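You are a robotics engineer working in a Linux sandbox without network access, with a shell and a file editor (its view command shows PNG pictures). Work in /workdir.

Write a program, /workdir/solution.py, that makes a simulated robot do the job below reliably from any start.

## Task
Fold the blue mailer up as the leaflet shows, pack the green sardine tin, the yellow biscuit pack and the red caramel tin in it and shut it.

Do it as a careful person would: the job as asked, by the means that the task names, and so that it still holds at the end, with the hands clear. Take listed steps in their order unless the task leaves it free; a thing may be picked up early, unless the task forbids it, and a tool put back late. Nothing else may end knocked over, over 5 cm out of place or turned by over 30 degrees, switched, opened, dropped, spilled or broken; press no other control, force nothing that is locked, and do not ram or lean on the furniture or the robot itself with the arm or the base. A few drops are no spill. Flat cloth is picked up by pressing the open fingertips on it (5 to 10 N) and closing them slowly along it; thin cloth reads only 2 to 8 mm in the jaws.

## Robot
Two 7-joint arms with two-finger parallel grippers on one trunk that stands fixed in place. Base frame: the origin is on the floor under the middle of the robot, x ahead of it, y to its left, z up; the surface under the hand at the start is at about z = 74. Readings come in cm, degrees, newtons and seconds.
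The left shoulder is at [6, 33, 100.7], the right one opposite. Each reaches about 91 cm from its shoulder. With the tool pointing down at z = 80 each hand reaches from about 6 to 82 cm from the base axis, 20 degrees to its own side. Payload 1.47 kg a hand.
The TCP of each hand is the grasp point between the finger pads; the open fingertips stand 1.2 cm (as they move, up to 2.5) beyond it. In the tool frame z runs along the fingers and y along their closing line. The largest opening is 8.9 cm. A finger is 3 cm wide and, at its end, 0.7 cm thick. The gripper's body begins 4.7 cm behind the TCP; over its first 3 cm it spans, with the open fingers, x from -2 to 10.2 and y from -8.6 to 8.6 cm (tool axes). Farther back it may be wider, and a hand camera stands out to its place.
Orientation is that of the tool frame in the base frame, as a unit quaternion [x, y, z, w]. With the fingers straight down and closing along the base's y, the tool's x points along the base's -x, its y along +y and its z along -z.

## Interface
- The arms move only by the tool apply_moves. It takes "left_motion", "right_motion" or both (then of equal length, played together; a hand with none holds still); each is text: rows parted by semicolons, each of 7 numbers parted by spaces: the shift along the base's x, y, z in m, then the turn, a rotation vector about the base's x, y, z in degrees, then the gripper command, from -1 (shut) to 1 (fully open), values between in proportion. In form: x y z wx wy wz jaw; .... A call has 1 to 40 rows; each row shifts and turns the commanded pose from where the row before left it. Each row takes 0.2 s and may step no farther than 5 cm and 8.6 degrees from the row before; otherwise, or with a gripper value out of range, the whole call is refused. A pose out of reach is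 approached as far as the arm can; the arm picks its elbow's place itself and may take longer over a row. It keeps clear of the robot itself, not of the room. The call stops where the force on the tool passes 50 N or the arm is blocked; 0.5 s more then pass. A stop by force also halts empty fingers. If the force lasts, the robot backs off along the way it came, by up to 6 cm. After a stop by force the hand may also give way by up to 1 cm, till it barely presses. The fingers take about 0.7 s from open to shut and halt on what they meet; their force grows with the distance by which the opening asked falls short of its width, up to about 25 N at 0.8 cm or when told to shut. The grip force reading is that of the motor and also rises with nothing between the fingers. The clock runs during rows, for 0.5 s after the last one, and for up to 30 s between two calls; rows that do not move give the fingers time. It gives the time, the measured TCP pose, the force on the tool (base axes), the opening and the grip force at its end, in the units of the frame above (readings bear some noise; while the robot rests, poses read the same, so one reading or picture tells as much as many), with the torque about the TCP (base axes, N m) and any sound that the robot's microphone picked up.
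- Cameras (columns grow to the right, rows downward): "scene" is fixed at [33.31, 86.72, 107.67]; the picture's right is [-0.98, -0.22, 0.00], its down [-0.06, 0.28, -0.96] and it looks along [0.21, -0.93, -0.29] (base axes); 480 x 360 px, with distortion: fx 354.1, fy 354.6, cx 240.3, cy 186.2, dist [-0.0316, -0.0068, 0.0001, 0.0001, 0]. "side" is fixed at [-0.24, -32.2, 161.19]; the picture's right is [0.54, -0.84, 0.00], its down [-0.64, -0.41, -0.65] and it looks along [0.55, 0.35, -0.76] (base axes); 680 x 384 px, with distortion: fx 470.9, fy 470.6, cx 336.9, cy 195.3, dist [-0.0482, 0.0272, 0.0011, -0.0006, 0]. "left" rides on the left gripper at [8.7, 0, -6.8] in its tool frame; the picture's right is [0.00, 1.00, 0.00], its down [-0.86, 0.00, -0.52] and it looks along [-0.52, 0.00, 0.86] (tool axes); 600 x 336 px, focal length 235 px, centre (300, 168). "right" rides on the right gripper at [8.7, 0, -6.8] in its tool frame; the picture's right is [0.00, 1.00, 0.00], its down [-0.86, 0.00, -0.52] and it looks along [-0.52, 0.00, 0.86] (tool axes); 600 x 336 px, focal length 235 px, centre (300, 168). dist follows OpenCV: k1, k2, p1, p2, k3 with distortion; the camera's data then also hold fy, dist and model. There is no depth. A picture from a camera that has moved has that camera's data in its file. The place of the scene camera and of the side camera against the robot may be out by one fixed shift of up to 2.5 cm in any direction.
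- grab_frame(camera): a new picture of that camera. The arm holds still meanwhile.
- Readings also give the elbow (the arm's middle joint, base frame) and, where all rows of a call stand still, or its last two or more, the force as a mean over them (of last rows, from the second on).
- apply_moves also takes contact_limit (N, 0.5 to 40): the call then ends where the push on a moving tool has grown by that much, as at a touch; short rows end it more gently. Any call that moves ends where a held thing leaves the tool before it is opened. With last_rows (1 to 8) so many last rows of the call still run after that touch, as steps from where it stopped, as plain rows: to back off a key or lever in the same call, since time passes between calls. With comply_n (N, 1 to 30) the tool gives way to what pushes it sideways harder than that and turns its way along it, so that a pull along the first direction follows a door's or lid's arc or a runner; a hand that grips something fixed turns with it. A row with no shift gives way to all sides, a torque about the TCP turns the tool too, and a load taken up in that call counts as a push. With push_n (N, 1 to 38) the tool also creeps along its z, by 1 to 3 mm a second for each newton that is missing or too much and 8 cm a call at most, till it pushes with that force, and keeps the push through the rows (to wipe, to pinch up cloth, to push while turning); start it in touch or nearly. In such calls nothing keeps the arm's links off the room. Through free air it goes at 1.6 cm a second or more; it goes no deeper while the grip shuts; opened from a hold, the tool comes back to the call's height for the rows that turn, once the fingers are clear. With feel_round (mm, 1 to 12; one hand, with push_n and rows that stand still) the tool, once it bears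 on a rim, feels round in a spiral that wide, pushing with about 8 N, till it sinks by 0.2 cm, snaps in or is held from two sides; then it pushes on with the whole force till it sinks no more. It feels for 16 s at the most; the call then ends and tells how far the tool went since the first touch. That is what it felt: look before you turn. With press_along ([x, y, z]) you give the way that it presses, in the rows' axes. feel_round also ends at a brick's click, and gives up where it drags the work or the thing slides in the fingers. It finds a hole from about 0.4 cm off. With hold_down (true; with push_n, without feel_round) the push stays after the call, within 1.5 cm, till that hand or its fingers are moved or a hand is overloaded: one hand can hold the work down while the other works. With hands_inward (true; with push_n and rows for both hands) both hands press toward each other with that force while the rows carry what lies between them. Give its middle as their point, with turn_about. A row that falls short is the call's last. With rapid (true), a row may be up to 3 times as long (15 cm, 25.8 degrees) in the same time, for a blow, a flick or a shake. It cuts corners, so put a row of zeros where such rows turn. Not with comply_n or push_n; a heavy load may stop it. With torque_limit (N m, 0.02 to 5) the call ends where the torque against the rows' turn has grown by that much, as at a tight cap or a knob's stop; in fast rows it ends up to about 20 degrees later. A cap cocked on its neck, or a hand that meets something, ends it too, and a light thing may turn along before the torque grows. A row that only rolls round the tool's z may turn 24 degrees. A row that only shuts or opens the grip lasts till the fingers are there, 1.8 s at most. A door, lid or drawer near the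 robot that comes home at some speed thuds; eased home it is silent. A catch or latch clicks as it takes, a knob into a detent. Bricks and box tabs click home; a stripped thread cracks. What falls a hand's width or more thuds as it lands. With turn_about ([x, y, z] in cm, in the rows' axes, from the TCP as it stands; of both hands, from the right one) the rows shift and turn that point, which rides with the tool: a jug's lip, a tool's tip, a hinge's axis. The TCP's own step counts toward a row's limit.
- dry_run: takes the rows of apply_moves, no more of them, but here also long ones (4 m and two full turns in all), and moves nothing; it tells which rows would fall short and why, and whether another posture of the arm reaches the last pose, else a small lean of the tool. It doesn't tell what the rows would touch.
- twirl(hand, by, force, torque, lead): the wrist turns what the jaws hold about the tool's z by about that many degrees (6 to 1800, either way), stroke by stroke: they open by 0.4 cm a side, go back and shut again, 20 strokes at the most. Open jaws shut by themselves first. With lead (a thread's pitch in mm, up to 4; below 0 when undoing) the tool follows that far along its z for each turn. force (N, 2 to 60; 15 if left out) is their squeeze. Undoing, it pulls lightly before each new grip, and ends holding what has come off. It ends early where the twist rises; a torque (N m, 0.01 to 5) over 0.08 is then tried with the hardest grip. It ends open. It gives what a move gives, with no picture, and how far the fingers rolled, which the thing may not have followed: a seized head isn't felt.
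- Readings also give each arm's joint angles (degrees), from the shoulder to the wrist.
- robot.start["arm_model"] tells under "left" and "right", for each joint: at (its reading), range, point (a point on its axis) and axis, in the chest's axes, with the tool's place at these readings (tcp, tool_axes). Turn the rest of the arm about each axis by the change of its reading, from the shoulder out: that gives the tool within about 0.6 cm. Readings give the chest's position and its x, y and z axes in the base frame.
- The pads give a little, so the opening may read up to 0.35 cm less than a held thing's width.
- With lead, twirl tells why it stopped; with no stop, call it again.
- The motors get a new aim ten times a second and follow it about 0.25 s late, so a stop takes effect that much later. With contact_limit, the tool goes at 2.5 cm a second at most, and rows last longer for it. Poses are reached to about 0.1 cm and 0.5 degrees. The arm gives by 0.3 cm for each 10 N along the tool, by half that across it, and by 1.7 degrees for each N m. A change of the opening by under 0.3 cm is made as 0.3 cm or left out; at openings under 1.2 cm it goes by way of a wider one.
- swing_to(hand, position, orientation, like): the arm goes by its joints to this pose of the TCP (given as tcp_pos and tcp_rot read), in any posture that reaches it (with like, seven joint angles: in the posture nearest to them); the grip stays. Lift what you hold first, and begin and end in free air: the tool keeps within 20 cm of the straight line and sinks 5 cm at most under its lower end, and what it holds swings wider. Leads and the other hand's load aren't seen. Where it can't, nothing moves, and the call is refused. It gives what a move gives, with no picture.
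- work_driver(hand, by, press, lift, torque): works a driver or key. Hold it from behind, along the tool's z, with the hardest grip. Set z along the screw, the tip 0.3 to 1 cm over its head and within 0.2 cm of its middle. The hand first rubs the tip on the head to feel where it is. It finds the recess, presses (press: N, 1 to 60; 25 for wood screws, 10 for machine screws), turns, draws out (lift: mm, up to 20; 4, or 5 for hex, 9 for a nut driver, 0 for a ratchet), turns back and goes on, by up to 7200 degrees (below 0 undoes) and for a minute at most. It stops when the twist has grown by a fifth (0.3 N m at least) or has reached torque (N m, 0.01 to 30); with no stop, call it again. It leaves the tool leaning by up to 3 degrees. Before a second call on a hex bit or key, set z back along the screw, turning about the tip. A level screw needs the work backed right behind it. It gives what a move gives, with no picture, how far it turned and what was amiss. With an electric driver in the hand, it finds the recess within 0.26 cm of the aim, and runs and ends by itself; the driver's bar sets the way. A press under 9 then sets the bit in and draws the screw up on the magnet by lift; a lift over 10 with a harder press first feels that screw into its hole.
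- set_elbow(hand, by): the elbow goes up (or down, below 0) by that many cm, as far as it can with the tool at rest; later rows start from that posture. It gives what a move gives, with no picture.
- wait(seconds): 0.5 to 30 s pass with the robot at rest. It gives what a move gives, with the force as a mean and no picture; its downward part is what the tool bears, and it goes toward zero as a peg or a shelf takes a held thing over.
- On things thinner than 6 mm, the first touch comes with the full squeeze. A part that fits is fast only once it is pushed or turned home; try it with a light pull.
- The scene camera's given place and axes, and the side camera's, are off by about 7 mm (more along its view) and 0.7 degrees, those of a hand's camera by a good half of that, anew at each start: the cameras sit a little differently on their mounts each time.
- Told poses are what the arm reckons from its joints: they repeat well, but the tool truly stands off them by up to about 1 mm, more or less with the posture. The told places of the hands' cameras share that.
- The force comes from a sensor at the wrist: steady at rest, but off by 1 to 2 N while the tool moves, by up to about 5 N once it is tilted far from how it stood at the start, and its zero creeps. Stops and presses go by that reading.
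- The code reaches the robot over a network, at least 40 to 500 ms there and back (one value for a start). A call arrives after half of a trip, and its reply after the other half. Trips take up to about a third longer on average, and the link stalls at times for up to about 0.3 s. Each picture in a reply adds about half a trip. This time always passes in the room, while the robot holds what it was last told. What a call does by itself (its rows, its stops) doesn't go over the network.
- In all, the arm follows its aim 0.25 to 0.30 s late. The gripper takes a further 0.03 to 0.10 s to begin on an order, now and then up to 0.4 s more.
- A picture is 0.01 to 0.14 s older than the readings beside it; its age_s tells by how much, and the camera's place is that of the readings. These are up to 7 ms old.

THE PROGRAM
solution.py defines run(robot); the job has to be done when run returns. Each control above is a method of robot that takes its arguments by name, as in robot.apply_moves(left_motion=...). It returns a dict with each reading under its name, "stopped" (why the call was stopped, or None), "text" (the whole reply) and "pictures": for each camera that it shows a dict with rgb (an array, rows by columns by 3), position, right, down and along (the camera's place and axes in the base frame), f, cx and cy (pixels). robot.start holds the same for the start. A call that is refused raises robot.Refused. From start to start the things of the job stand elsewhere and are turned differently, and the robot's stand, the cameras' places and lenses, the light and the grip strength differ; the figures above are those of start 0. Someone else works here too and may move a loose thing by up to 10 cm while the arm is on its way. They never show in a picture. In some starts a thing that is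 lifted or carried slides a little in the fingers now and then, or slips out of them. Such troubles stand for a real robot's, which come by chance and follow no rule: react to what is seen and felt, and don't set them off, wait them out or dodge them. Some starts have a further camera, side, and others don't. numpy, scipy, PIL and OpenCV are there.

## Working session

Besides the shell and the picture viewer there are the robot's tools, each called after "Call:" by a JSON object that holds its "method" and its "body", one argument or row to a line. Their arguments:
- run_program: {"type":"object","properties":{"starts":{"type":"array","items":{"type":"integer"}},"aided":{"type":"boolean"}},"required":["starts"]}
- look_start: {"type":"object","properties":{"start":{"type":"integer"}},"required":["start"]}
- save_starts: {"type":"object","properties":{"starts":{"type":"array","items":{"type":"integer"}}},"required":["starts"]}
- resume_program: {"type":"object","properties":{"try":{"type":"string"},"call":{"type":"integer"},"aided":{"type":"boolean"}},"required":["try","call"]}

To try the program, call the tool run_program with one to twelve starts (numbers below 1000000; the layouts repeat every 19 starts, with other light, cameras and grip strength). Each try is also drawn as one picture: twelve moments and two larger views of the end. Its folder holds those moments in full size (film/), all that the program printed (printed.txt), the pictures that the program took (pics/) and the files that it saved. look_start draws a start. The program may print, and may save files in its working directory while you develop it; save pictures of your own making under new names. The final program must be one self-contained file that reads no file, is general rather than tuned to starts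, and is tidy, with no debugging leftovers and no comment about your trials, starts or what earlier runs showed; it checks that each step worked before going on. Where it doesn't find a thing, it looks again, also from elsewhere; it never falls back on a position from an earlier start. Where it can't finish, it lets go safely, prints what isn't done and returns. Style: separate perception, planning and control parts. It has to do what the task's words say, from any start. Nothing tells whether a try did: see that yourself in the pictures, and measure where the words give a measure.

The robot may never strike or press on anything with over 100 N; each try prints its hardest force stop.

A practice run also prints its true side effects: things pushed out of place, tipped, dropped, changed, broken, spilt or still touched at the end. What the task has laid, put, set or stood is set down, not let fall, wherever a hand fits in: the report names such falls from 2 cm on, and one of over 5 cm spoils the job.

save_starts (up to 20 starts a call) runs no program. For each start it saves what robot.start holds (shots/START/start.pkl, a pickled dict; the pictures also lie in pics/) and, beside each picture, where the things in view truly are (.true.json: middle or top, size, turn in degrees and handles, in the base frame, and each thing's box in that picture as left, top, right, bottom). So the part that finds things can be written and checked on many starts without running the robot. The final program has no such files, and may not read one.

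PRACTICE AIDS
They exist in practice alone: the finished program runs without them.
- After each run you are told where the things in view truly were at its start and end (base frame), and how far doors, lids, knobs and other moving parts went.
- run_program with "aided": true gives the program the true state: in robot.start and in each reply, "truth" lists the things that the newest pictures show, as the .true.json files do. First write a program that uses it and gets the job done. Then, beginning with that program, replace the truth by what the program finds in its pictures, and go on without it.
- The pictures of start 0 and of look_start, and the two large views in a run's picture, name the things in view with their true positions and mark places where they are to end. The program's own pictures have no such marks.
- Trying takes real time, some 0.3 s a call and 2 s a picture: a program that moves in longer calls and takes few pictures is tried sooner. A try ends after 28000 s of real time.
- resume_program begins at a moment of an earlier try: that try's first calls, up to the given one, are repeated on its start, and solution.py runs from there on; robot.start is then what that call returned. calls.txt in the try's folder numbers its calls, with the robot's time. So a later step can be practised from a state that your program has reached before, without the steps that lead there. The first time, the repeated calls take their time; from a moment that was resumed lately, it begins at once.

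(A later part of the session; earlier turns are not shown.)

View /workdir/pics/all_side.png

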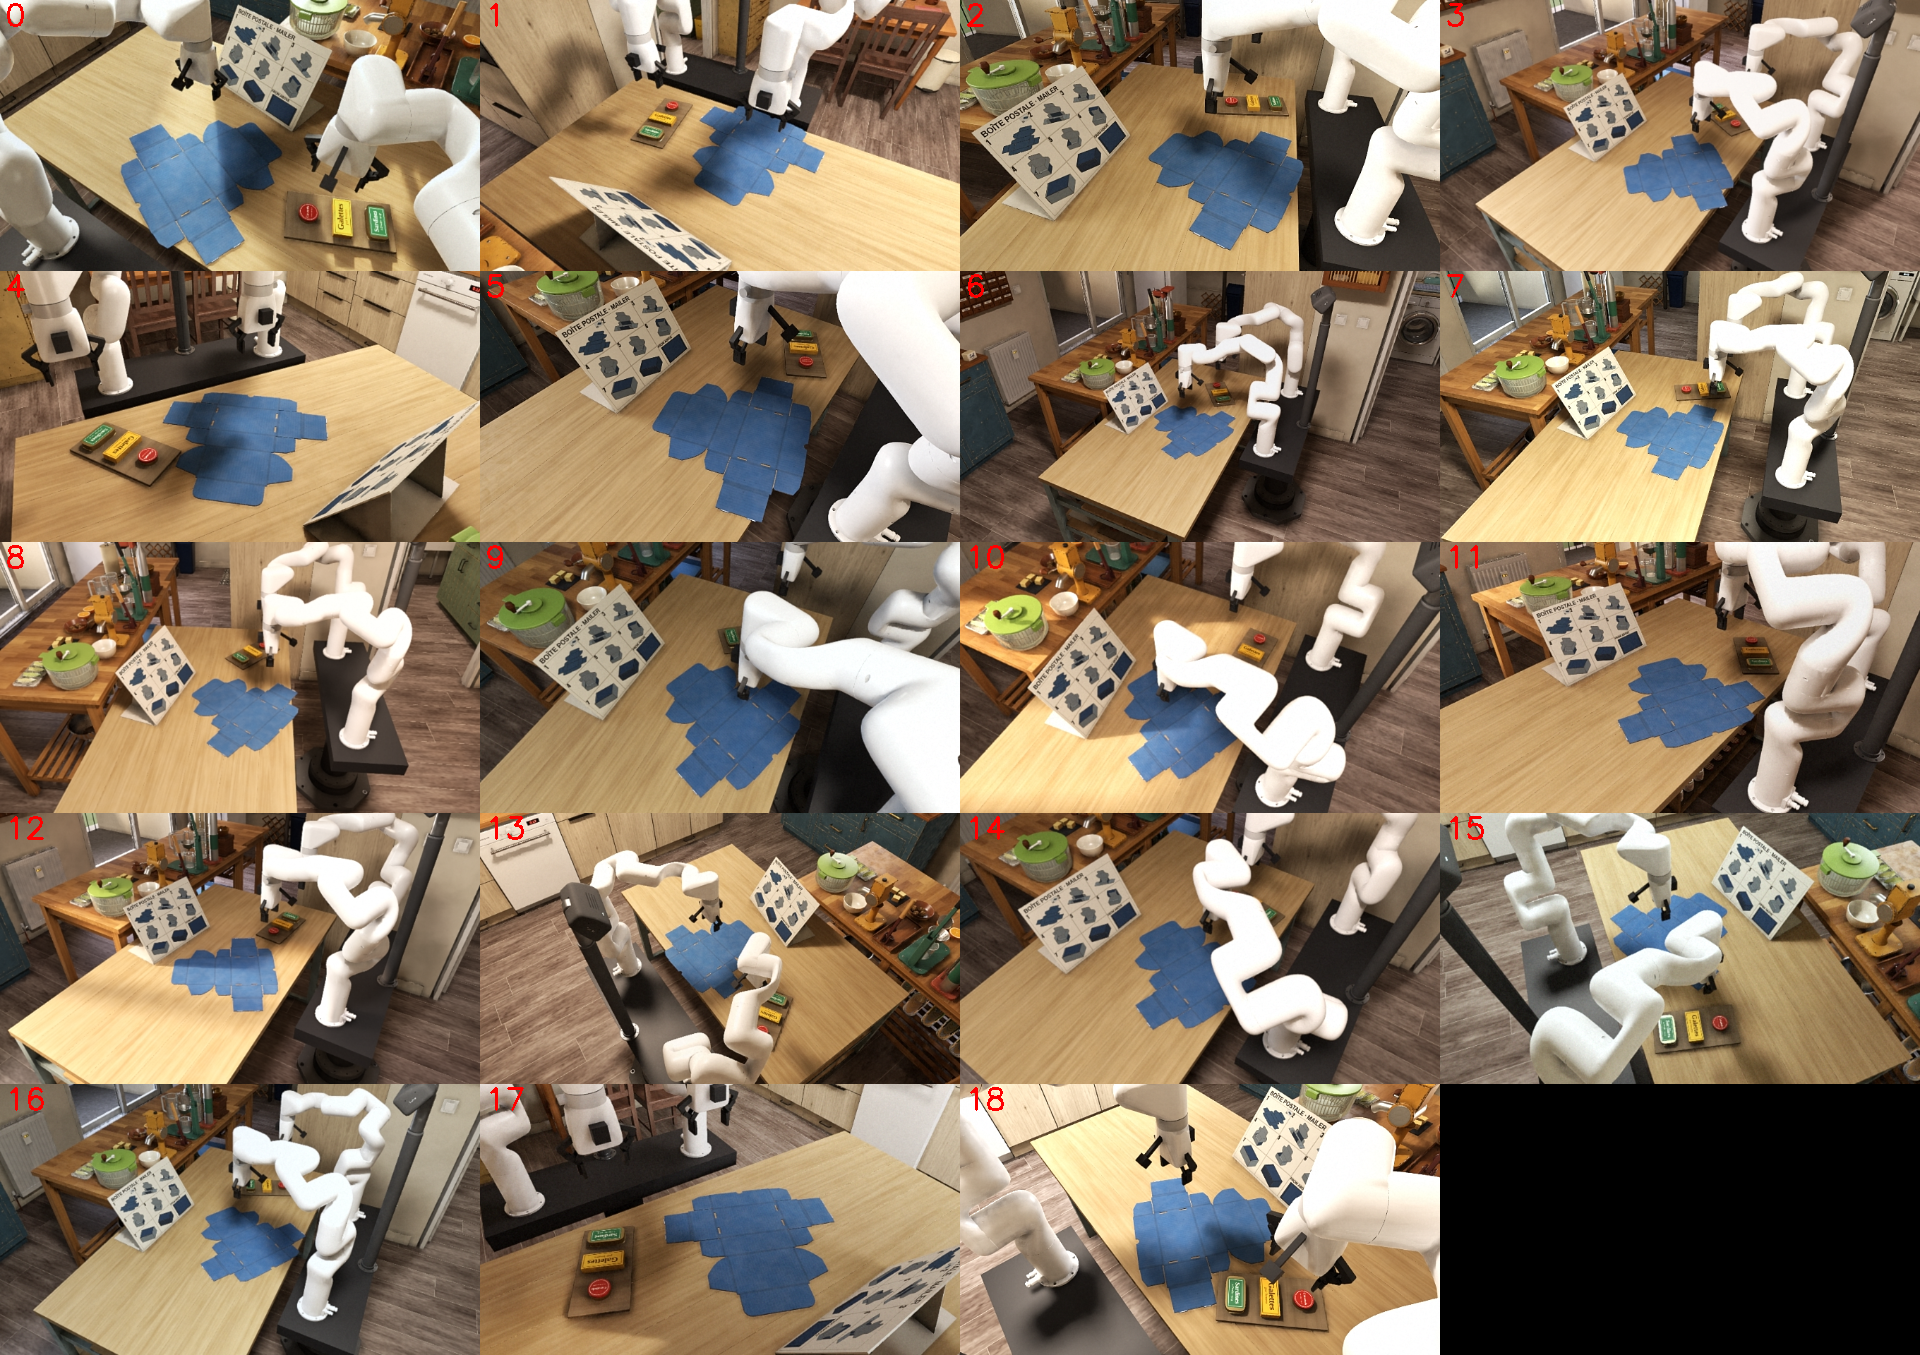

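View /workdir/pics/a.png

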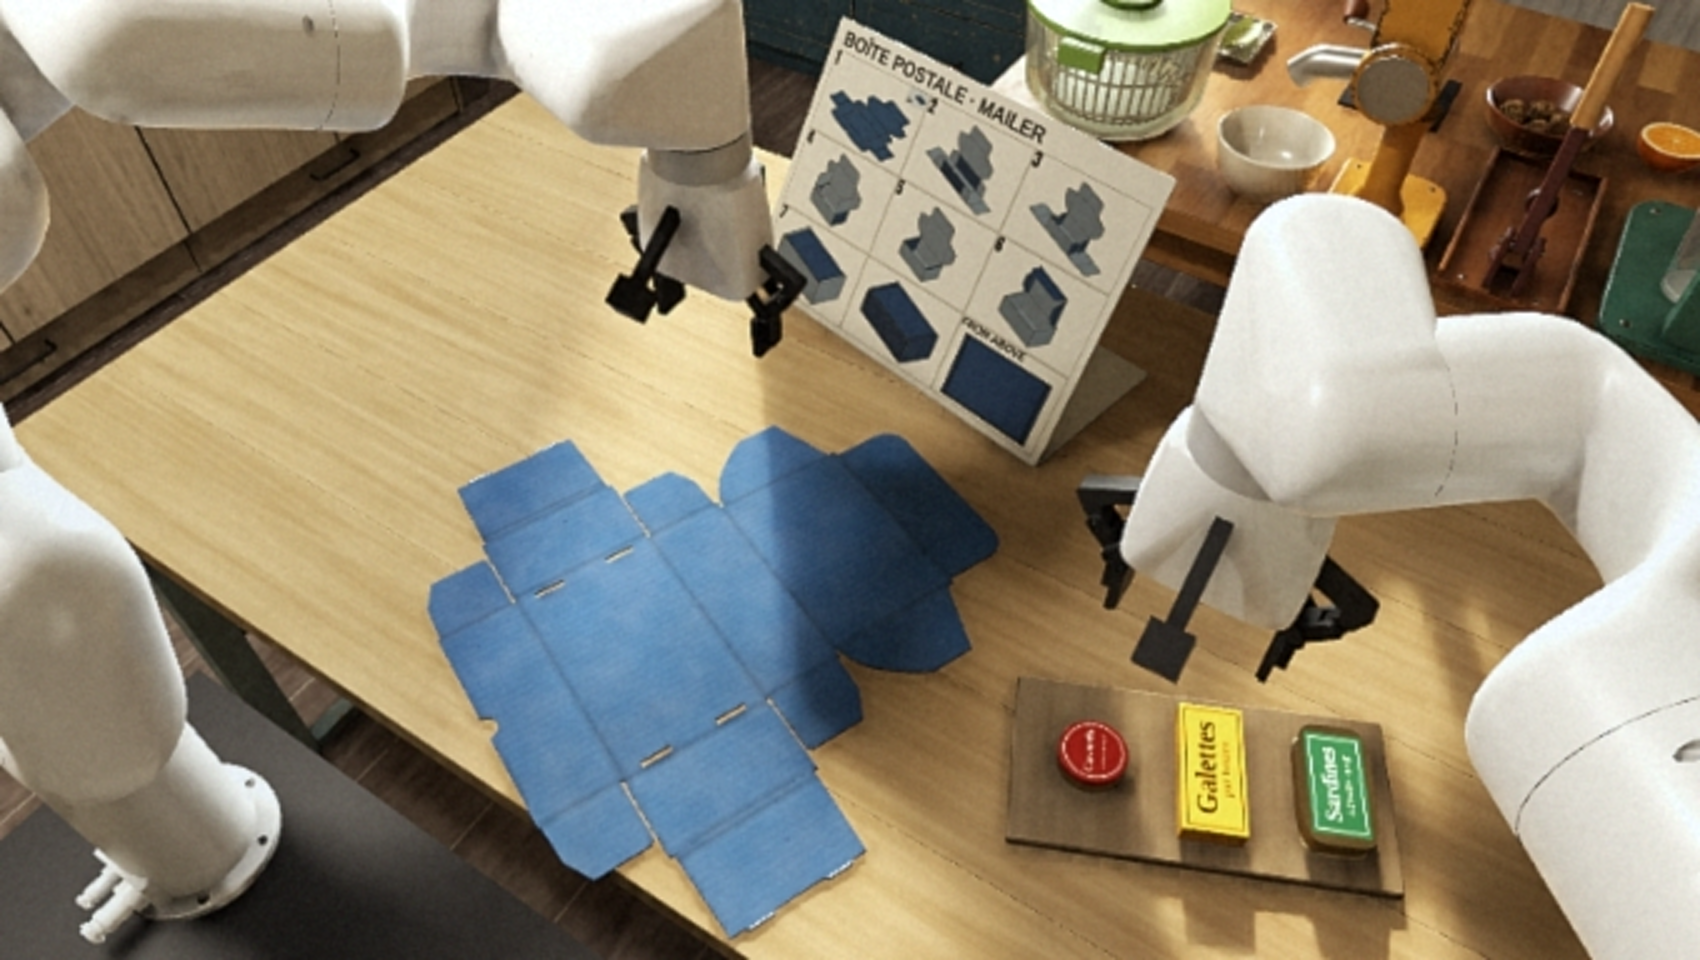

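```bash
cd /workdir; cat > geo_truth.py <<'E'
import json,glob,pickle,numpy as np,collections
A=collections.defaultdict(list)
for s in range(19):
    T={}
    for f in glob.glob(f'shots/{s}/pics/*.true.json'):
        for t in json.load(open(f))['things']: T[t['name']]=t
    m=T['blue mailer']; c=np.array(m['centre']); a=np.radians(m['yaw'])
    R=np.array([[np.cos(a),-np.sin(a),0],[np.sin(a),np.cos(a),0],[0,0,1]])
    for n,t in T.items():
        if n.startswith('blue'):
            for k in ('centre','top','pivot','handles'):
                if k in t:
                    p=np.array(t[k]).ravel(); A[n,k].append(R.T@(p-c))
            if 'axis' in t: A[n,'axis'].append(R.T@np.array(t['axis']))
            if 'shut_open' in t: A[n,'so'].append(t['shut_open']+[t['now']])
for k in sorted(A): print(k,len(A[k]),np.round(np.mean(A[k],0),2),np.round(np.std(A[k],0),2))
E
python3 geo_truth.py
```

```text
('blue mailer', 'centre') 19 [0. 0. 0.] [0. 0. 0.]
('blue mailer back wall', 'axis') 19 [ 1. -0.  0.] [0. 0. 0.]
('blue mailer back wall', 'centre') 19 [1.000e-02 1.041e+01 0.000e+00] [0.05 0.03 0.  ]
('blue mailer back wall', 'pivot') 19 [0.02 6.64 0.  ] [0.04 0.04 0.  ]
('blue mailer back wall', 'so') 19 [90.  0.  0.] [0. 0. 0.]
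('blue mailer front wall', 'axis') 16 [-1.  0.  0.] [0. 0. 0.]
('blue mailer front wall', 'centre') 16 [-1.000e-02 -1.039e+01  0.000e+00] [0.07 0.04 0.  ]
('blue mailer front wall', 'pivot') 16 [-0.01 -6.66  0.  ] [0.06 0.04 0.  ]
('blue mailer front wall', 'so') 16 [90.  0.  0.] [0. 0. 0.]
('blue mailer inside', 'top') 19 [0.01 0.4  0.2 ] [0.05 0.04 0.  ]
('blue mailer left back ear', 'axis') 14 [0. 1. 0.] [0. 0. 0.]
('blue mailer left back ear', 'centre') 14 [-13.51  10.27   0.  ] [0.06 0.08 0.  ]
('blue mailer left back ear', 'handles') 14 [-15.92   9.88   0.  ] [0.06 0.09 0.  ]
('blue mailer left back ear', 'pivot') 14 [-10.48  10.49   0.  ] [0.07 0.05 0.  ]
('blue mailer left back ear', 'so') 14 [90.  0.  0.] [0. 0. 0.]
('blue mailer left front ear', 'axis') 10 [0. 1. 0.] [0. 0. 0.]
('blue mailer left front ear', 'centre') 10 [-13.52 -10.25   0.  ] [0.05 0.07 0.  ]
('blue mailer left front ear', 'handles') 10 [-15.95  -9.88   0.  ] [0.04 0.08 0.  ]
('blue mailer left front ear', 'pivot') 10 [-10.5  -10.47   0.  ] [0.04 0.06 0.  ]
('blue mailer left front ear', 'so') 10 [90.  0.  0.] [0. 0. 0.]
('blue mailer left inner wall', 'axis') 6 [0. 1. 0.] [0. 0. 0.]
('blue mailer left inner wall', 'centre') 6 [-2.272e+01  1.000e-02  0.000e+00] [0.03 0.09 0.  ]
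('blue mailer left inner wall', 'handles') 6 [-25.65   0.03   0.  ] [0.05 0.11 0.  ]
('blue mailer left inner wall', 'pivot') 6 [-19.     0.02   0.  ] [0.05 0.11 0.  ]
('blue mailer left inner wall', 'so') 6 [90.  0.  0.] [0. 0. 0.]
('blue mailer left lid wing', 'axis') 6 [0. 1. 0.] [0. 0. 0.]
('blue mailer left lid wing', 'centre') 6 [-1.248e+01  2.074e+01  2.000e-02] [0.09 0.06 0.04]
('blue mailer left lid wing', 'handles') 6 [-1.541e+01  2.206e+01  2.000e-02] [0.09 0.09 0.04]
('blue mailer left lid wing', 'pivot') 6 [-9.650e+00  2.051e+01  2.000e-02] [0.09 0.06 0.04]
('blue mailer left lid wing', 'so') 6 [90.  0.  0.] [0. 0. 0.]
('blue mailer left outer wall', 'axis') 19 [0. 1. 0.] [0. 0. 0.]
('blue mailer left outer wall', 'centre') 19 [-14.6    0.02   0.  ] [0.04 0.08 0.  ]
('blue mailer left outer wall', 'pivot') 19 [-10.83   0.02   0.  ] [0.04 0.05 0.  ]
('blue mailer left outer wall', 'so') 19 [90.  0.  0.] [0. 0. 0.]
('blue mailer left wall top', 'axis') 11 [0. 1. 0.] [0. 0. 0.]
('blue mailer left wall top', 'centre') 11 [-1.869e+01  1.000e-02  0.000e+00] [0.05 0.08 0.  ]
('blue mailer left wall top', 'pivot') 11 [-18.33   0.03   0.  ] [0.05 0.09 0.  ]
('blue mailer left wall top', 'so') 11 [90.  0.  0.] [0. 0. 0.]
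('blue mailer lid', 'axis') 12 [ 1. -0.  0.] [0. 0. 0.]
('blue mailer lid', 'centre') 12 [ 0.05 20.64  0.  ] [0.1  0.04 0.  ]
('blue mailer lid', 'pivot') 12 [ 0.04 14.15  0.  ] [0.08 0.04 0.  ]
('blue mailer lid', 'so') 12 [90.  0.  0.] [0. 0. 0.]
('blue mailer right back ear', 'axis') 18 [-0. -1.  0.] [0. 0. 0.]
('blue mailer right back ear', 'centre') 18 [13.53 10.24  0.  ] [0.06 0.07 0.  ]
('blue mailer right back ear', 'handles') 18 [15.96  9.84  0.  ] [0.06 0.08 0.  ]
('blue mailer right back ear', 'pivot') 18 [10.5  10.45  0.  ] [0.06 0.05 0.  ]
('blue mailer right back ear', 'so') 18 [90.  0.  0.] [0. 0. 0.]
('blue mailer right front ear', 'axis') 13 [-0. -1.  0.] [0. 0. 0.]
('blue mailer right front ear', 'centre') 13 [ 13.5  -10.28   0.  ] [0.04 0.05 0.  ]
('blue mailer right front ear', 'handles') 13 [15.94 -9.88  0.  ] [0.03 0.05 0.  ]
('blue mailer right front ear', 'pivot') 13 [ 10.48 -10.48   0.  ] [0.05 0.04 0.  ]
('blue mailer right front ear', 'so') 13 [90.  0.  0.] [0. 0. 0.]
('blue mailer right inner wall', 'axis') 7 [-0. -1.  0.] [0. 0. 0.]
('blue mailer right inner wall', 'centre') 7 [22.71 -0.04  0.  ] [0.05 0.1  0.  ]
('blue mailer right inner wall', 'handles') 7 [ 2.565e+01 -2.000e-02  0.000e+00] [0.04 0.09 0.  ]
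('blue mailer right inner wall', 'pivot') 7 [ 1.903e+01 -1.000e-02  0.000e+00] [0.04 0.05 0.  ]
('blue mailer right inner wall', 'so') 7 [90.  0.  0.] [0. 0. 0.]
('blue mailer right lid wing', 'axis') 11 [-0. -1.  0.] [0. 0. 0.]
('blue mailer right lid wing', 'centre') 11 [12.6  20.68  0.  ] [0.08 0.08 0.  ]
('blue mailer right lid wing', 'handles') 11 [15.56 21.98  0.  ] [0.07 0.1  0.  ]
('blue mailer right lid wing', 'pivot') 11 [ 9.74 20.45  0.  ] [0.07 0.06 0.  ]
('blue mailer right lid wing', 'so') 11 [90.  0.  0.] [0. 0. 0.]
('blue mailer right outer wall', 'axis') 17 [-0. -1.  0.] [0. 0. 0.]
('blue mailer right outer wall', 'centre') 17 [14.6  -0.02  0.  ] [0.03 0.06 0.  ]
('blue mailer right outer wall', 'pivot') 17 [10.83 -0.02  0.  ] [0.05 0.05 0.  ]
('blue mailer right outer wall', 'so') 17 [90.  0.  0.] [0. 0. 0.]
('blue mailer right wall top', 'axis') 10 [-0. -1.  0.] [0. 0. 0.]
('blue mailer right wall top', 'centre') 10 [18.7  -0.02  0.  ] [0.05 0.07 0.  ]
('blue mailer right wall top', 'pivot') 10 [1.831e+01 1.000e-02 0.000e+00] [0.03 0.06 0.  ]
('blue mailer right wall top', 'so') 10 [90.  0.  0.] [0. 0. 0.]
('blue mailer tuck flap', 'axis') 3 [ 1.   -0.01  0.  ] [0. 0. 0.]
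('blue mailer tuck flap', 'centre') 3 [1.100e-01 3.052e+01 3.000e-02] [0.12 0.01 0.05]
('blue mailer tuck flap', 'handles') 3 [1.200e-01 3.312e+01 3.000e-02] [0.08 0.01 0.05]
('blue mailer tuck flap', 'pivot') 3 [ 0.1  27.11  0.03] [0.12 0.02 0.05]
('blue mailer tuck flap', 'so') 3 [90.  0.  0.] [0. 0. 0.]
```

```bash
cd /workdir; mkdir -p dev; cat > dev/lib0.py <<'E'
import numpy as np, cv2, pickle, time
from scipy.spatial.transform import Rotation as Rot, Slerp

def rz(d): return Rot.from_euler('z', d, degrees=True).as_matrix()
def ry(d): return Rot.from_euler('y', d, degrees=True).as_matrix()
def rx(d): return Rot.from_euler('x', d, degrees=True).as_matrix()
DOWN = np.diag([-1., 1., -1.])

class Rig:
    def __init__(s, robot):
        s.robot = robot; s.last = robot.start; s.n = 0
        s.cmd = {h: s.pose(h) for h in ('left', 'right')}
        s.jaw = {h: s.last[h + '_grip_width'] / 8.87 * 2 - 1 for h in ('left', 'right')}
    def pose(s, h):
        return np.array(s.last[h + '_tcp_pos'], float), Rot.from_quat(s.last[h + '_tcp_rot']).as_matrix()
    def go(s, h, p=None, R=None, jaw=None, step=3.0, turn=8.0, hold=0, **kw):
        p0, R0 = s.pose(h)
        p = p0 if p is None else np.array(p, float); R = R0 if R is None else R
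        if jaw is not None: s.jaw[h] = jaw
        rv = Rot.from_matrix(R @ R0.T).as_rotvec(degrees=True)
        n = max(1, int(np.ceil(max(np.linalg.norm(p - p0) / step, np.linalg.norm(rv) / turn))))
        row = ' '.join('%.6f' % v for v in [*((p - p0) / n / 100), *(rv / n), np.clip(s.jaw[h], -1, 1)])
        rows = [row] * n + ['0 0 0 0 0 0 %.4f' % np.clip(s.jaw[h], -1, 1)] * hold
        while rows:
            s.last = s.robot.apply_moves(**{h + '_motion': ';'.join(rows[:40])}, **kw)
            rows = rows[40:]
            if s.last['stopped']:
                print('stopped', s.last['stopped']); break
        return s.last
    def pic(s, cam, name):
        r = s.robot.grab_frame(camera=cam)
        pickle.dump(r['pictures'][cam], open(name + '.pkl', 'wb'))
        cv2.imwrite(name + '.png', r['pictures'][cam]['rgb'][..., ::-1])
        return r['pictures'][cam]
E
cat dev/lib0.py > solution.py; cat >> solution.py <<'E'

def run(robot):
    g = Rig(robot)
    r = g.go('left', [62, 8, 100], ry(-30) @ DOWN)
    print(r['text']); print(r.keys()); print({k: list(v) for k, v in r['pictures'].items()})
    g.pic('left', 'leaf1')
    g.go('left', [66, 8, 97], ry(-22) @ DOWN)
    g.pic('left', 'leaf2')
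    g.go('left', [48, 13, 102], rz(-23) @ ry(25) @ DOWN)
    g.pic('left', 'blank1')
    g.go('left', [40, 15, 90], rz(-23) @ ry(25) @ DOWN)
    g.pic('left', 'blank2')
    r = robot.dry_run(left_motion='0.5 0 0 0 0 0 1')
    print(r)
E
python3 - <<'E'
import pickle,numpy as np,cv2
d=pickle.load(open('/workdir/shots/0/start.pkl','rb'))
c=d['pictures']['side']
for u,v in [(1035/2.5,463/2.5),(1145/2.5,375/2.5),(790/2.5,310/2.5),(760/2.5,150/2.5),(20/2.5,435/2.5),(745/2.5,959/2.5),(530/2.5,95/2.5)]:
    r=c['along']+(u-c['cx'])/c['f']*c['right']+(v-c['cy'])/c['f']*c['down']
    print(c['position']+r*(74-c['position'][2])/r[2])
E
```

```text
[76.45004311 -5.98577119 74.        ]
[ 94.17526337 -10.20528203  74.        ]
[82.48340833 27.68441233 74.        ]
[106.59947069  48.83698374  74.        ]
[24.19287937 82.87670527 74.        ]
[ 21.32377551 -10.01194363  74.        ]
[100.43570827  83.20703453  74.        ]
```

Call:
{"method": "run_program", "body": {
  "starts": [0],
  "aided": true
}}

```text
start 0: the program ran to its end; ended at 7 s after 9 calls; force stops 0; side effects: none; picture: runs/002_start0/film.png
truly, at the start (base frame, cm): blue mailer middle [38.5, 15.3, 74.1], turned -113.0 degrees; green sardine tin middle [56.5, -39.9, 76.0], turned 23.0 degrees; blue mailer inside top [38.9, 15.2, 74.3], turned -113.0 degrees; yellow biscuit pack middle [52.7, -31.2, 76.0], turned 23.0 degrees; red caramel tin middle [49.1, -22.6, 76.0], turned 23.0 degrees; blue mailer left lid wing middle [62.5, 18.6, 74.1], turned to 0.0 degrees (shut 90.0, open 0.0); blue mailer left back ear middle [53.3, 23.6, 74.1], turned to 0.0 degrees (shut 90.0, open 0.0); blue mailer lid middle [57.4, 7.1, 74.1], turned to 0.0 degrees (shut 90.0, open 0.0);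 blue mailer back wall middle [48.1, 11.2, 74.1], turned to -0.0 degrees (shut 90.0, open 0.0); blue mailer left outer wall middle [44.3, 28.7, 74.1], turned to 0.0 degrees (shut 90.0, open 0.0); goods board middle [52.6, -30.7, 74.5], turned 23.0 degrees; blue mailer tuck flap middle [66.5, 3.2, 74.1], turned to -0.0 degrees (shut 90.0, open 0.0); blue mailer left wall top middle [45.9, 32.5, 74.1], turned to 0.0 degrees (shut 90.0, open 0.0); blue mailer left inner wall middle [47.5, 36.2, 74.1], turned to 0.0 degrees (shut 90.0, open 0.0); blue mailer right lid wing middle [52.5, -4.4, 74.1], turned to 0.0 degrees (shut 90.0, open 0.0); blue mailer right back ear middle [42.5, -1.1, 74.1], turned to 0.0 degrees (shut 90.0, open 0.0)
truly, at the end (base frame, cm): blue mailer middle [38.5, 15.3, 74.1], turned -113.0 degrees; green sardine tin middle [56.5, -39.9, 76.0], turned 23.0 degrees; blue mailer inside top [38.9, 15.2, 74.3], turned -113.0 degrees; yellow biscuit pack middle [52.7, -31.2, 76.0], turned 23.0 degrees; red caramel tin middle [49.1, -22.6, 76.0], turned 23.0 degrees; blue mailer back wall middle [48.1, 11.2, 74.1], turned to -0.0 degrees (shut 90.0, open 0.0); blue mailer front wall middle [29.0, 19.5, 74.1], turned to 0.0 degrees (shut 90.0, open 0.0); blue mailer left outer wall middle [44.3, 28.7, 74.1], turned to 0.0 degrees (shut 90.0, open 0.0); blue mailer right outer wall middle [32.7, 1.9, 74.1], turned to 0.0 degrees (shut 90.0, open 0.0); blue mailer left back ear middle [53.3, 23.6, 74.1], turned to 0.0 degrees (shut 90.0, open 0.0); blue mailer right back ear middle [42.5, -1.1, 74.1], turned to 0.0 degrees (shut 90.0, open 0.0); blue mailer left front ear middle [34.5, 31.8, 74.1], turned to -0.0 degrees (shut 90.0, open 0.0); blue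 mailer right front ear middle [23.7, 7.0, 74.1], turned to -0.0 degrees (shut 90.0, open 0.0); blue mailer left wall top middle [45.9, 32.5, 74.1], turned to 0.0 degrees (shut 90.0, open 0.0); blue mailer right wall top middle [31.1, -1.8, 74.1], turned to 0.0 degrees (shut 90.0, open 0.0); blue mailer lid middle [57.4, 7.1, 74.1], turned to 0.0 degrees (shut 90.0, open 0.0)
truly, parts that move: blue mailer left lid wing turns from 90 (shut) to 0 (open) degrees: 0 at the start, 0 to 0 on the way, 0 at the end; blue mailer left back ear turns from 90 (shut) to 0 (open) degrees: 0 at the start, 0 to 0 on the way, 0 at the end; blue mailer lid turns from 90 (shut) to 0 (open) degrees: 0 at the start, 0 to 0 on the way, 0 at the end; blue mailer back wall turns from 90 (shut) to 0 (open) degrees: -0 at the start, -0 to -0 on the way, -0 at the end; blue mailer left outer wall turns from 90 (shut) to 0 (open) degrees: 0 at the start, 0 to 0 on the way, 0 at the end; blue mailer tuck flap turns from 90 (shut) to 0 (open) degrees: -0 at the start, -0 to -0 on the way, -0 at the end; blue mailer left wall top turns from 90 (shut) to 0 (open) degrees: 0 at the start, 0 to 0 on the way, 0 at the end; blue mailer left inner wall turns from 90 (shut) to 0 (open) degrees: 0 at the start, 0 to 0 on the way, 0 at the end
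me': 'blue mailer inside', 'top': [38.9, 15.2, 74.3], 'size': [17.2, 10.6], 'yaw': -113.0}, {'name': 'yellow biscuit pack', 'centre': [52.7, -31.2, 76.0], 'size': [11.0, 5.0, 2.0], 'yaw': 23.0, 'tilt': 0, 'foot_top_z': [75.0, 77.0]}, {'name': 'red caramel tin', 'centre': [49.1, -22.6, 76.0], 'size': [5.5, 5.5, 2.0], 'yaw': 23.0, 'tilt': 0, 'foot_top_z': [75.0, 77.0]}, {'name': 'blue mailer back wall', 'centre': [48.1, 11.2, 74.1], 'moves': 'turns', 'axis': [-0.4, -0.92, 0.0], 'pivot': [44.6, 12.7, 74.1], 'now': -0.0, 'shut_open': [90.0, 0.0]}, {'name': 'blue mailer front wall', 'centre': [29.0, 19.5, 74.1], 'moves': 'turns', 'axis': [0.4, 0.92, 0.0], 'pivot': [32.4, 18.0, 74.1], 'now': 0.0, 'shut_open': [90.0, 0.0]}, {'name': 'blue mailer left outer wall', 'centre': [44.3, 28.7, 74.1], 'moves': 'turns', 'axis': [0.92, -0.4, 0.0], 'pivot': [42.8, 25.3, 74.1], 'now': 0.0, 'shut_open': [90.0, 0.0]}, {'name': 'blue mailer right outer wall', 'centre': [32.7, 1.9, 74.1], 'moves': 'turns', 'axis': [-0.92, 0.4, 0.0], 'pivot': [34.2, 5.4, 74.1], 'now': 0.0, 'shut_open': [90.0, 0.0]}, {'name': 'blue mailer left back ear', 'centre': [53.3, 23.6, 74.1], 'handles': [[53.9, 26.0, 74.1]], 'moves': 'turns', 'axis': [0.92, -0.4, 0.0], 'pivot': [52.3, 20.8, 74.1], 'now': 0.0, 'shut_open': [90.0, 0.0]}, {'name': 'blue mailer right back ear', 'centre': [42.5, -1.1, 74.1], 'handles': [[41.2, -3.2, 74.1]], 'moves': 'turns', 'axis': [-0.92, 0.4, 0.0], 'pivot': [43.9, 1.5, 74.1], 'now': 0.0, 'shut_open': [90.0, 0.0]}, {'name': 'blue mailer left front ear', 'centre': [34.5, 31.8, 74.1], 'handles': [[35.8, 33.9, 74.1]], 'moves': 'turns', 'axis': [0.92, -0.4, 0.0], 'pivot': [33.1, 29.1, 74.1], 'now': -0.0, 'shut_open': [90.0, 0.0]}, {'name': 'blue mailer right front ear', 'centre': [23.7, 7.0, 74.1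], 'handles': [[23.1, 4.6, 74.1]], 'moves': 'turns', 'axis': [-0.92, 0.4, 0.0], 'pivot': [24.7, 9.9, 74.1], 'now': -0.0, 'shut_open': [90.0, 0.0]}, {'name': 'blue mailer left wall top', 'centre': [45.9, 32.5, 74.1], 'moves': 'turns', 'axis': [0.92, -0.4, 0.0], 'pivot': [45.8, 32.2, 74.1], 'now': 0.0, 'shut_open': [90.0, 0.0]}, {'name': 'blue mailer right wall top', 'centre': [31.1, -1.8, 74.1], 'moves': 'turns', 'axis': [-0.92, 0.4, 0.0], 'pivot': [31.2, -1.5, 74.1], 'now': 0.0, 'shut_open': [90.0, 0.0]}, {'name': 'blue mailer lid', 'centre': [57.4, 7.1, 74.1], 'moves': 'turns', 'axis': [-0.4, -0.92, 0.0], 'pivot': [51.5, 9.7, 74.1], 'now': 0.0, 'shut_open': [90.0, 0.0]}], 'pictures': {}}
```

```bash
cd /workdir; ls -R runs/002_start0; cut -c1-600 runs/002_start0/printed.txt; cat runs/002_start0/calls.txt; cd runs/002_start0; python3 -c "
import cv2,numpy as np,glob
for n in ['leaf1','leaf2','blank1','blank2']:
    f=glob.glob('**/'+n+'.png',recursive=True)[0]
    cv2.imwrite('/workdir/pics/'+n+'.png',cv2.resize(cv2.imread(f),None,fx=3,fy=3,interpolation=cv2.INTER_CUBIC))
"
```

```text
runs/002_start0:
blank1.pkl
blank1.png
blank2.pkl
blank2.png
calls.txt
film
film.png
leaf1.pkl
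leaf1.png
leaf2.pkl
leaf2.png
pics
printed.txt
solution.py

runs/002_start0/film:
00_0s.png
01_0s.png
02_0s.png
03_5s.png
04_5s.png
05_5s.png
06_5s.png
07_5s.png
08_5s.png
09_7s.png
10_7s.png
11_7s.png

runs/002_start0/pics:
000_left.json
000_left.png
000_right.json
000_right.png
000_scene.json
000_scene.png
000_side.json
000_side.png
002_left.json
002_left.png
004_left.json
004_left.png
007_left.json
007_left.png
009_left.json
009_left.png
clock: 1.5
left_tcp_pos: [62.05, 8.13, 99.97]
left_tcp_rot: [-0.001, 0.966, 0.001, 0.258]
left_force: [0.0, 0.6, -0.1]
left_moment: [-0.09, -0.08, -0.01]
left_grip_width: 8.87
left_finger_force: 0.0
left_joint angles: [10.8, 10.0, 17.1, 109.7, -27.5, 36.8, -134.2]
left_elbow: [15.59, 29.59, 128.7]
right_tcp_pos: [45.64, -26.46, 102.39]
right_tcp_rot: [0.001, 1.0, 0.0, -0.001]
right_force: [-0.2, -0.2, 0.0]
right_moment: [0.04, -0.03, 0.0]
right_grip_width: 8.87
right_finger_force: 0.1
right_joint angles: [88.3, -39.8, -60.7, 120.6, -34.1, 83.1, -140.7]
right_elbow: [10.09, -49.9, 124.9]
left joints allow a turn about the tool's z of: [40.0, -310.0]
chest position: [0.01, 0.01, 100.72]
chest axes: [[1.0, -0.0001, 0.0], [0.0001, 1.0, -0.0001], [0.0, 0.0001, 1.0]]
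dict_keys(['stopped', 'text', 'clock', 'left_tcp_pos', 'left_tcp_rot', 'left_force', 'left_moment', 'left_grip_width', 'left_finger_force', 'left_joint angles', 'left_elbow', 'right_tcp_pos', 'right_tcp_rot', 'right_force', 'right_moment', 'right_grip_width', 'right_finger_force', 'right_joint angles', 'right_elbow', "left joints allow a turn about the tool's z of", 'chest position', 'chest axes', 'truth', 'pictures'])
{}
{'stopped': None, 'text': 'left hand would fall short: row 1 (row 1: joint 7 at its end (1 is at the shoulder); short by 27.4 cm and 0.0 degrees; no clear posture reaches the last pose from here)', 'left hand would fall short': 'row 1 (row 1: joint 7 at its end (1 is at the shoulder); short by 27.4 cm and 0.0 degrees; no clear posture reaches the last pose from here)', 'truth': [{'name': 'blue mailer', 'centre': [38.5, 15.3, 74.1], 'size': [21.6, 13.3, 0.3], 'yaw': -113.0, 'tilt': 0, 'foot_top_z': [74.0, 74.3]}, {'name': 'green sardine tin', 'centre': [56.5, -39.9, 76.0], 'size': [10.2, 5.6, 2
1 1.5 s apply_moves
2 1.6 s grab_frame
3 2.8 s apply_moves
4 2.9 s grab_frame
5 5.0 s apply_moves
6 5.2 s grab_frame
7 6.9 s apply_moves
8 7.0 s grab_frame
9 7.2 s dry_run
```

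View /workdir/pics/leaf1.png

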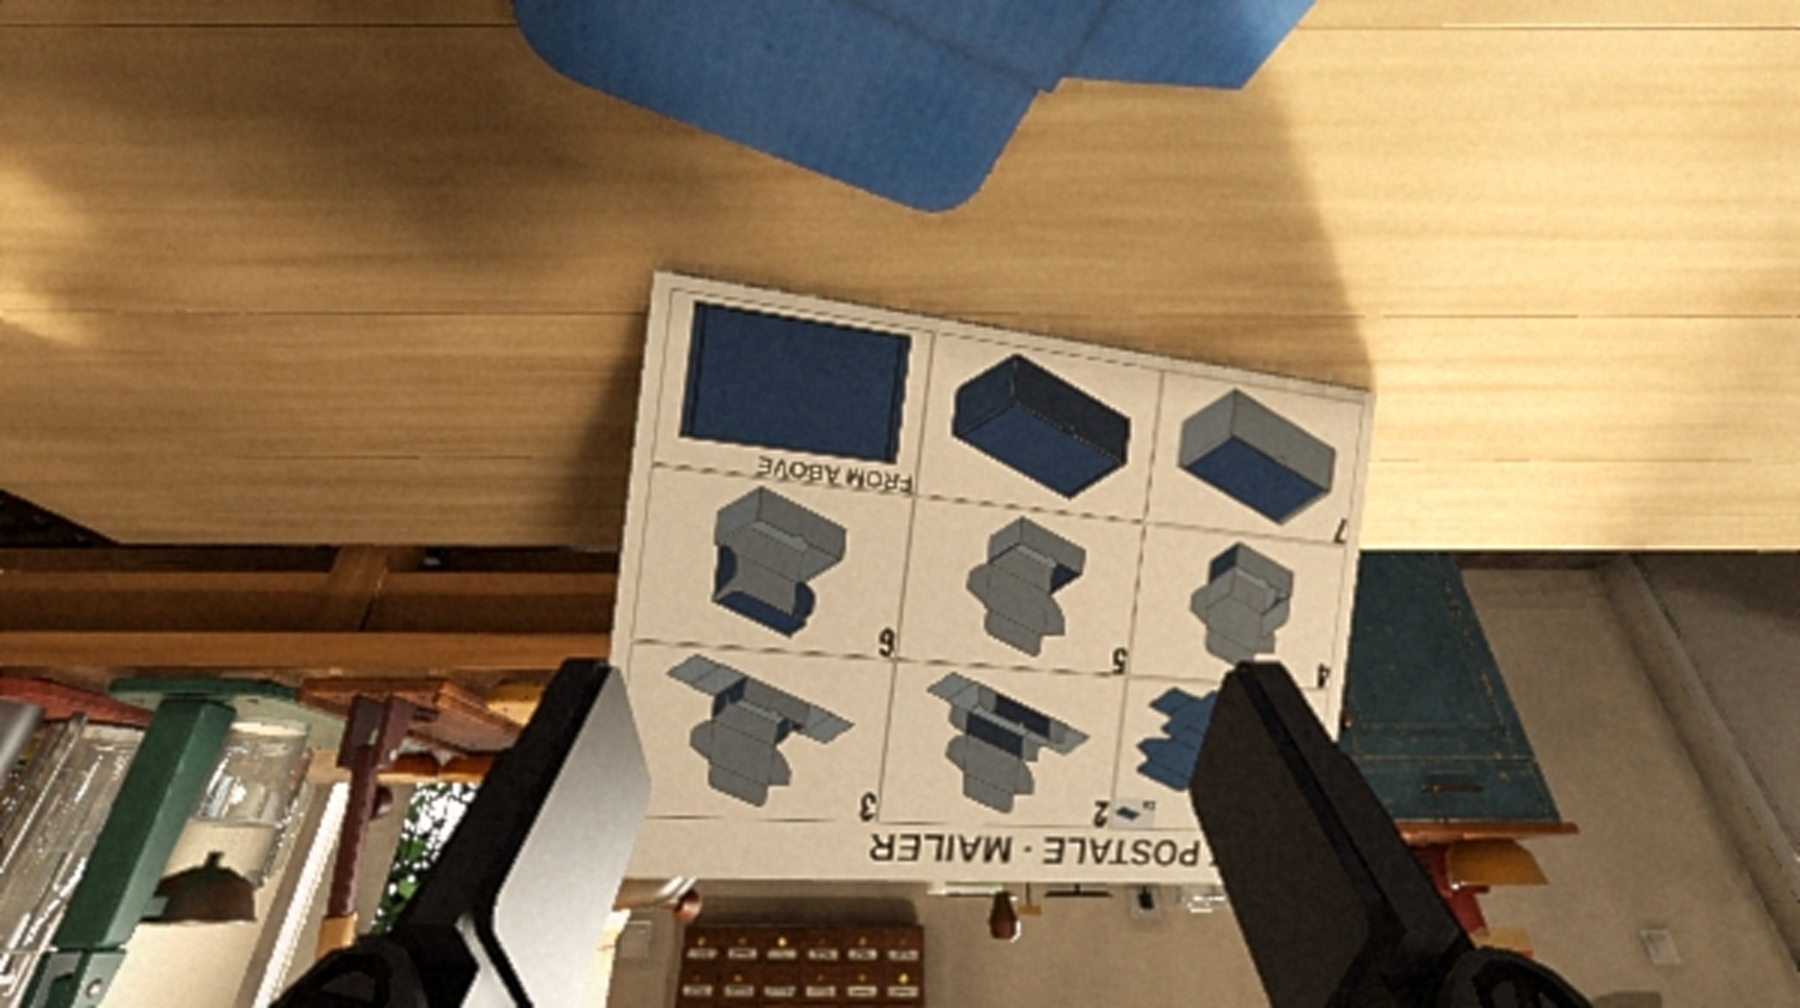

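View /workdir/pics/blank1.png

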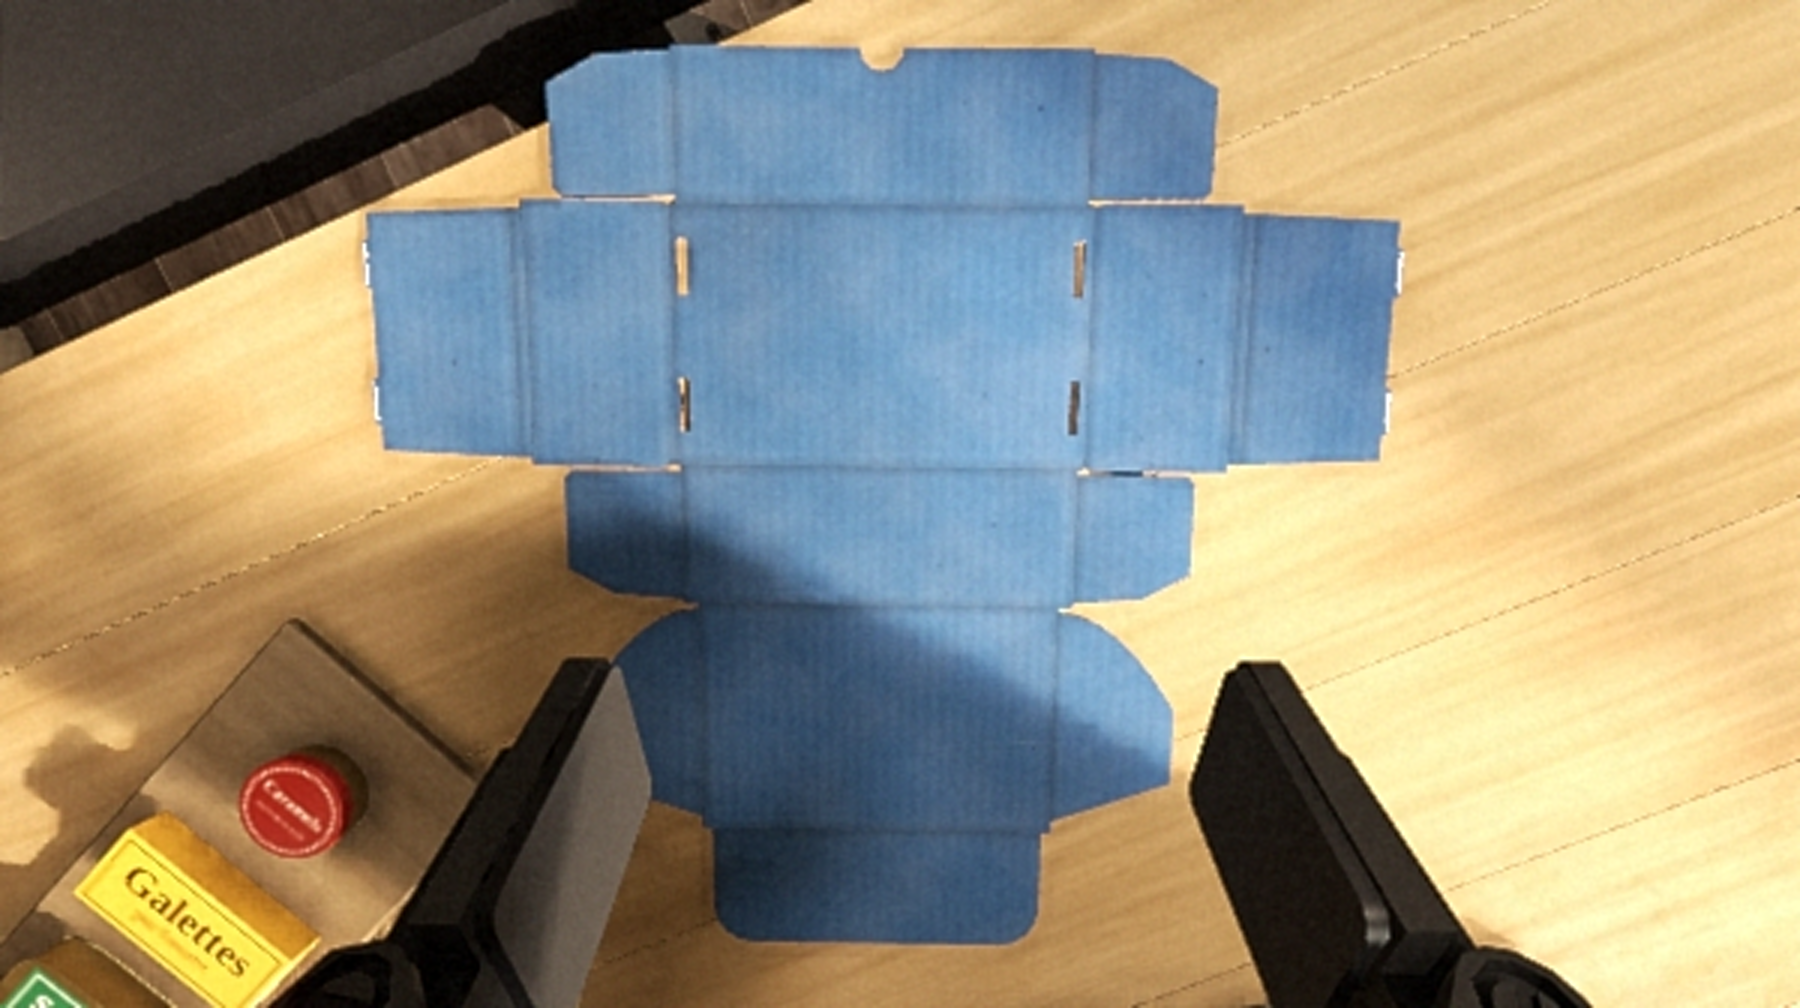

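```bash
cd /workdir; python3 -c "
import cv2,numpy as np
im=cv2.imread('runs/002_start0/leaf2.png')[::-1,::-1]
cv2.imwrite('pics/a.png',cv2.resize(im[0:300,90:450],None,fx=4.5,fy=4.5,interpolation=cv2.INTER_LANCZOS4))
"
```

```text
(no output)
```

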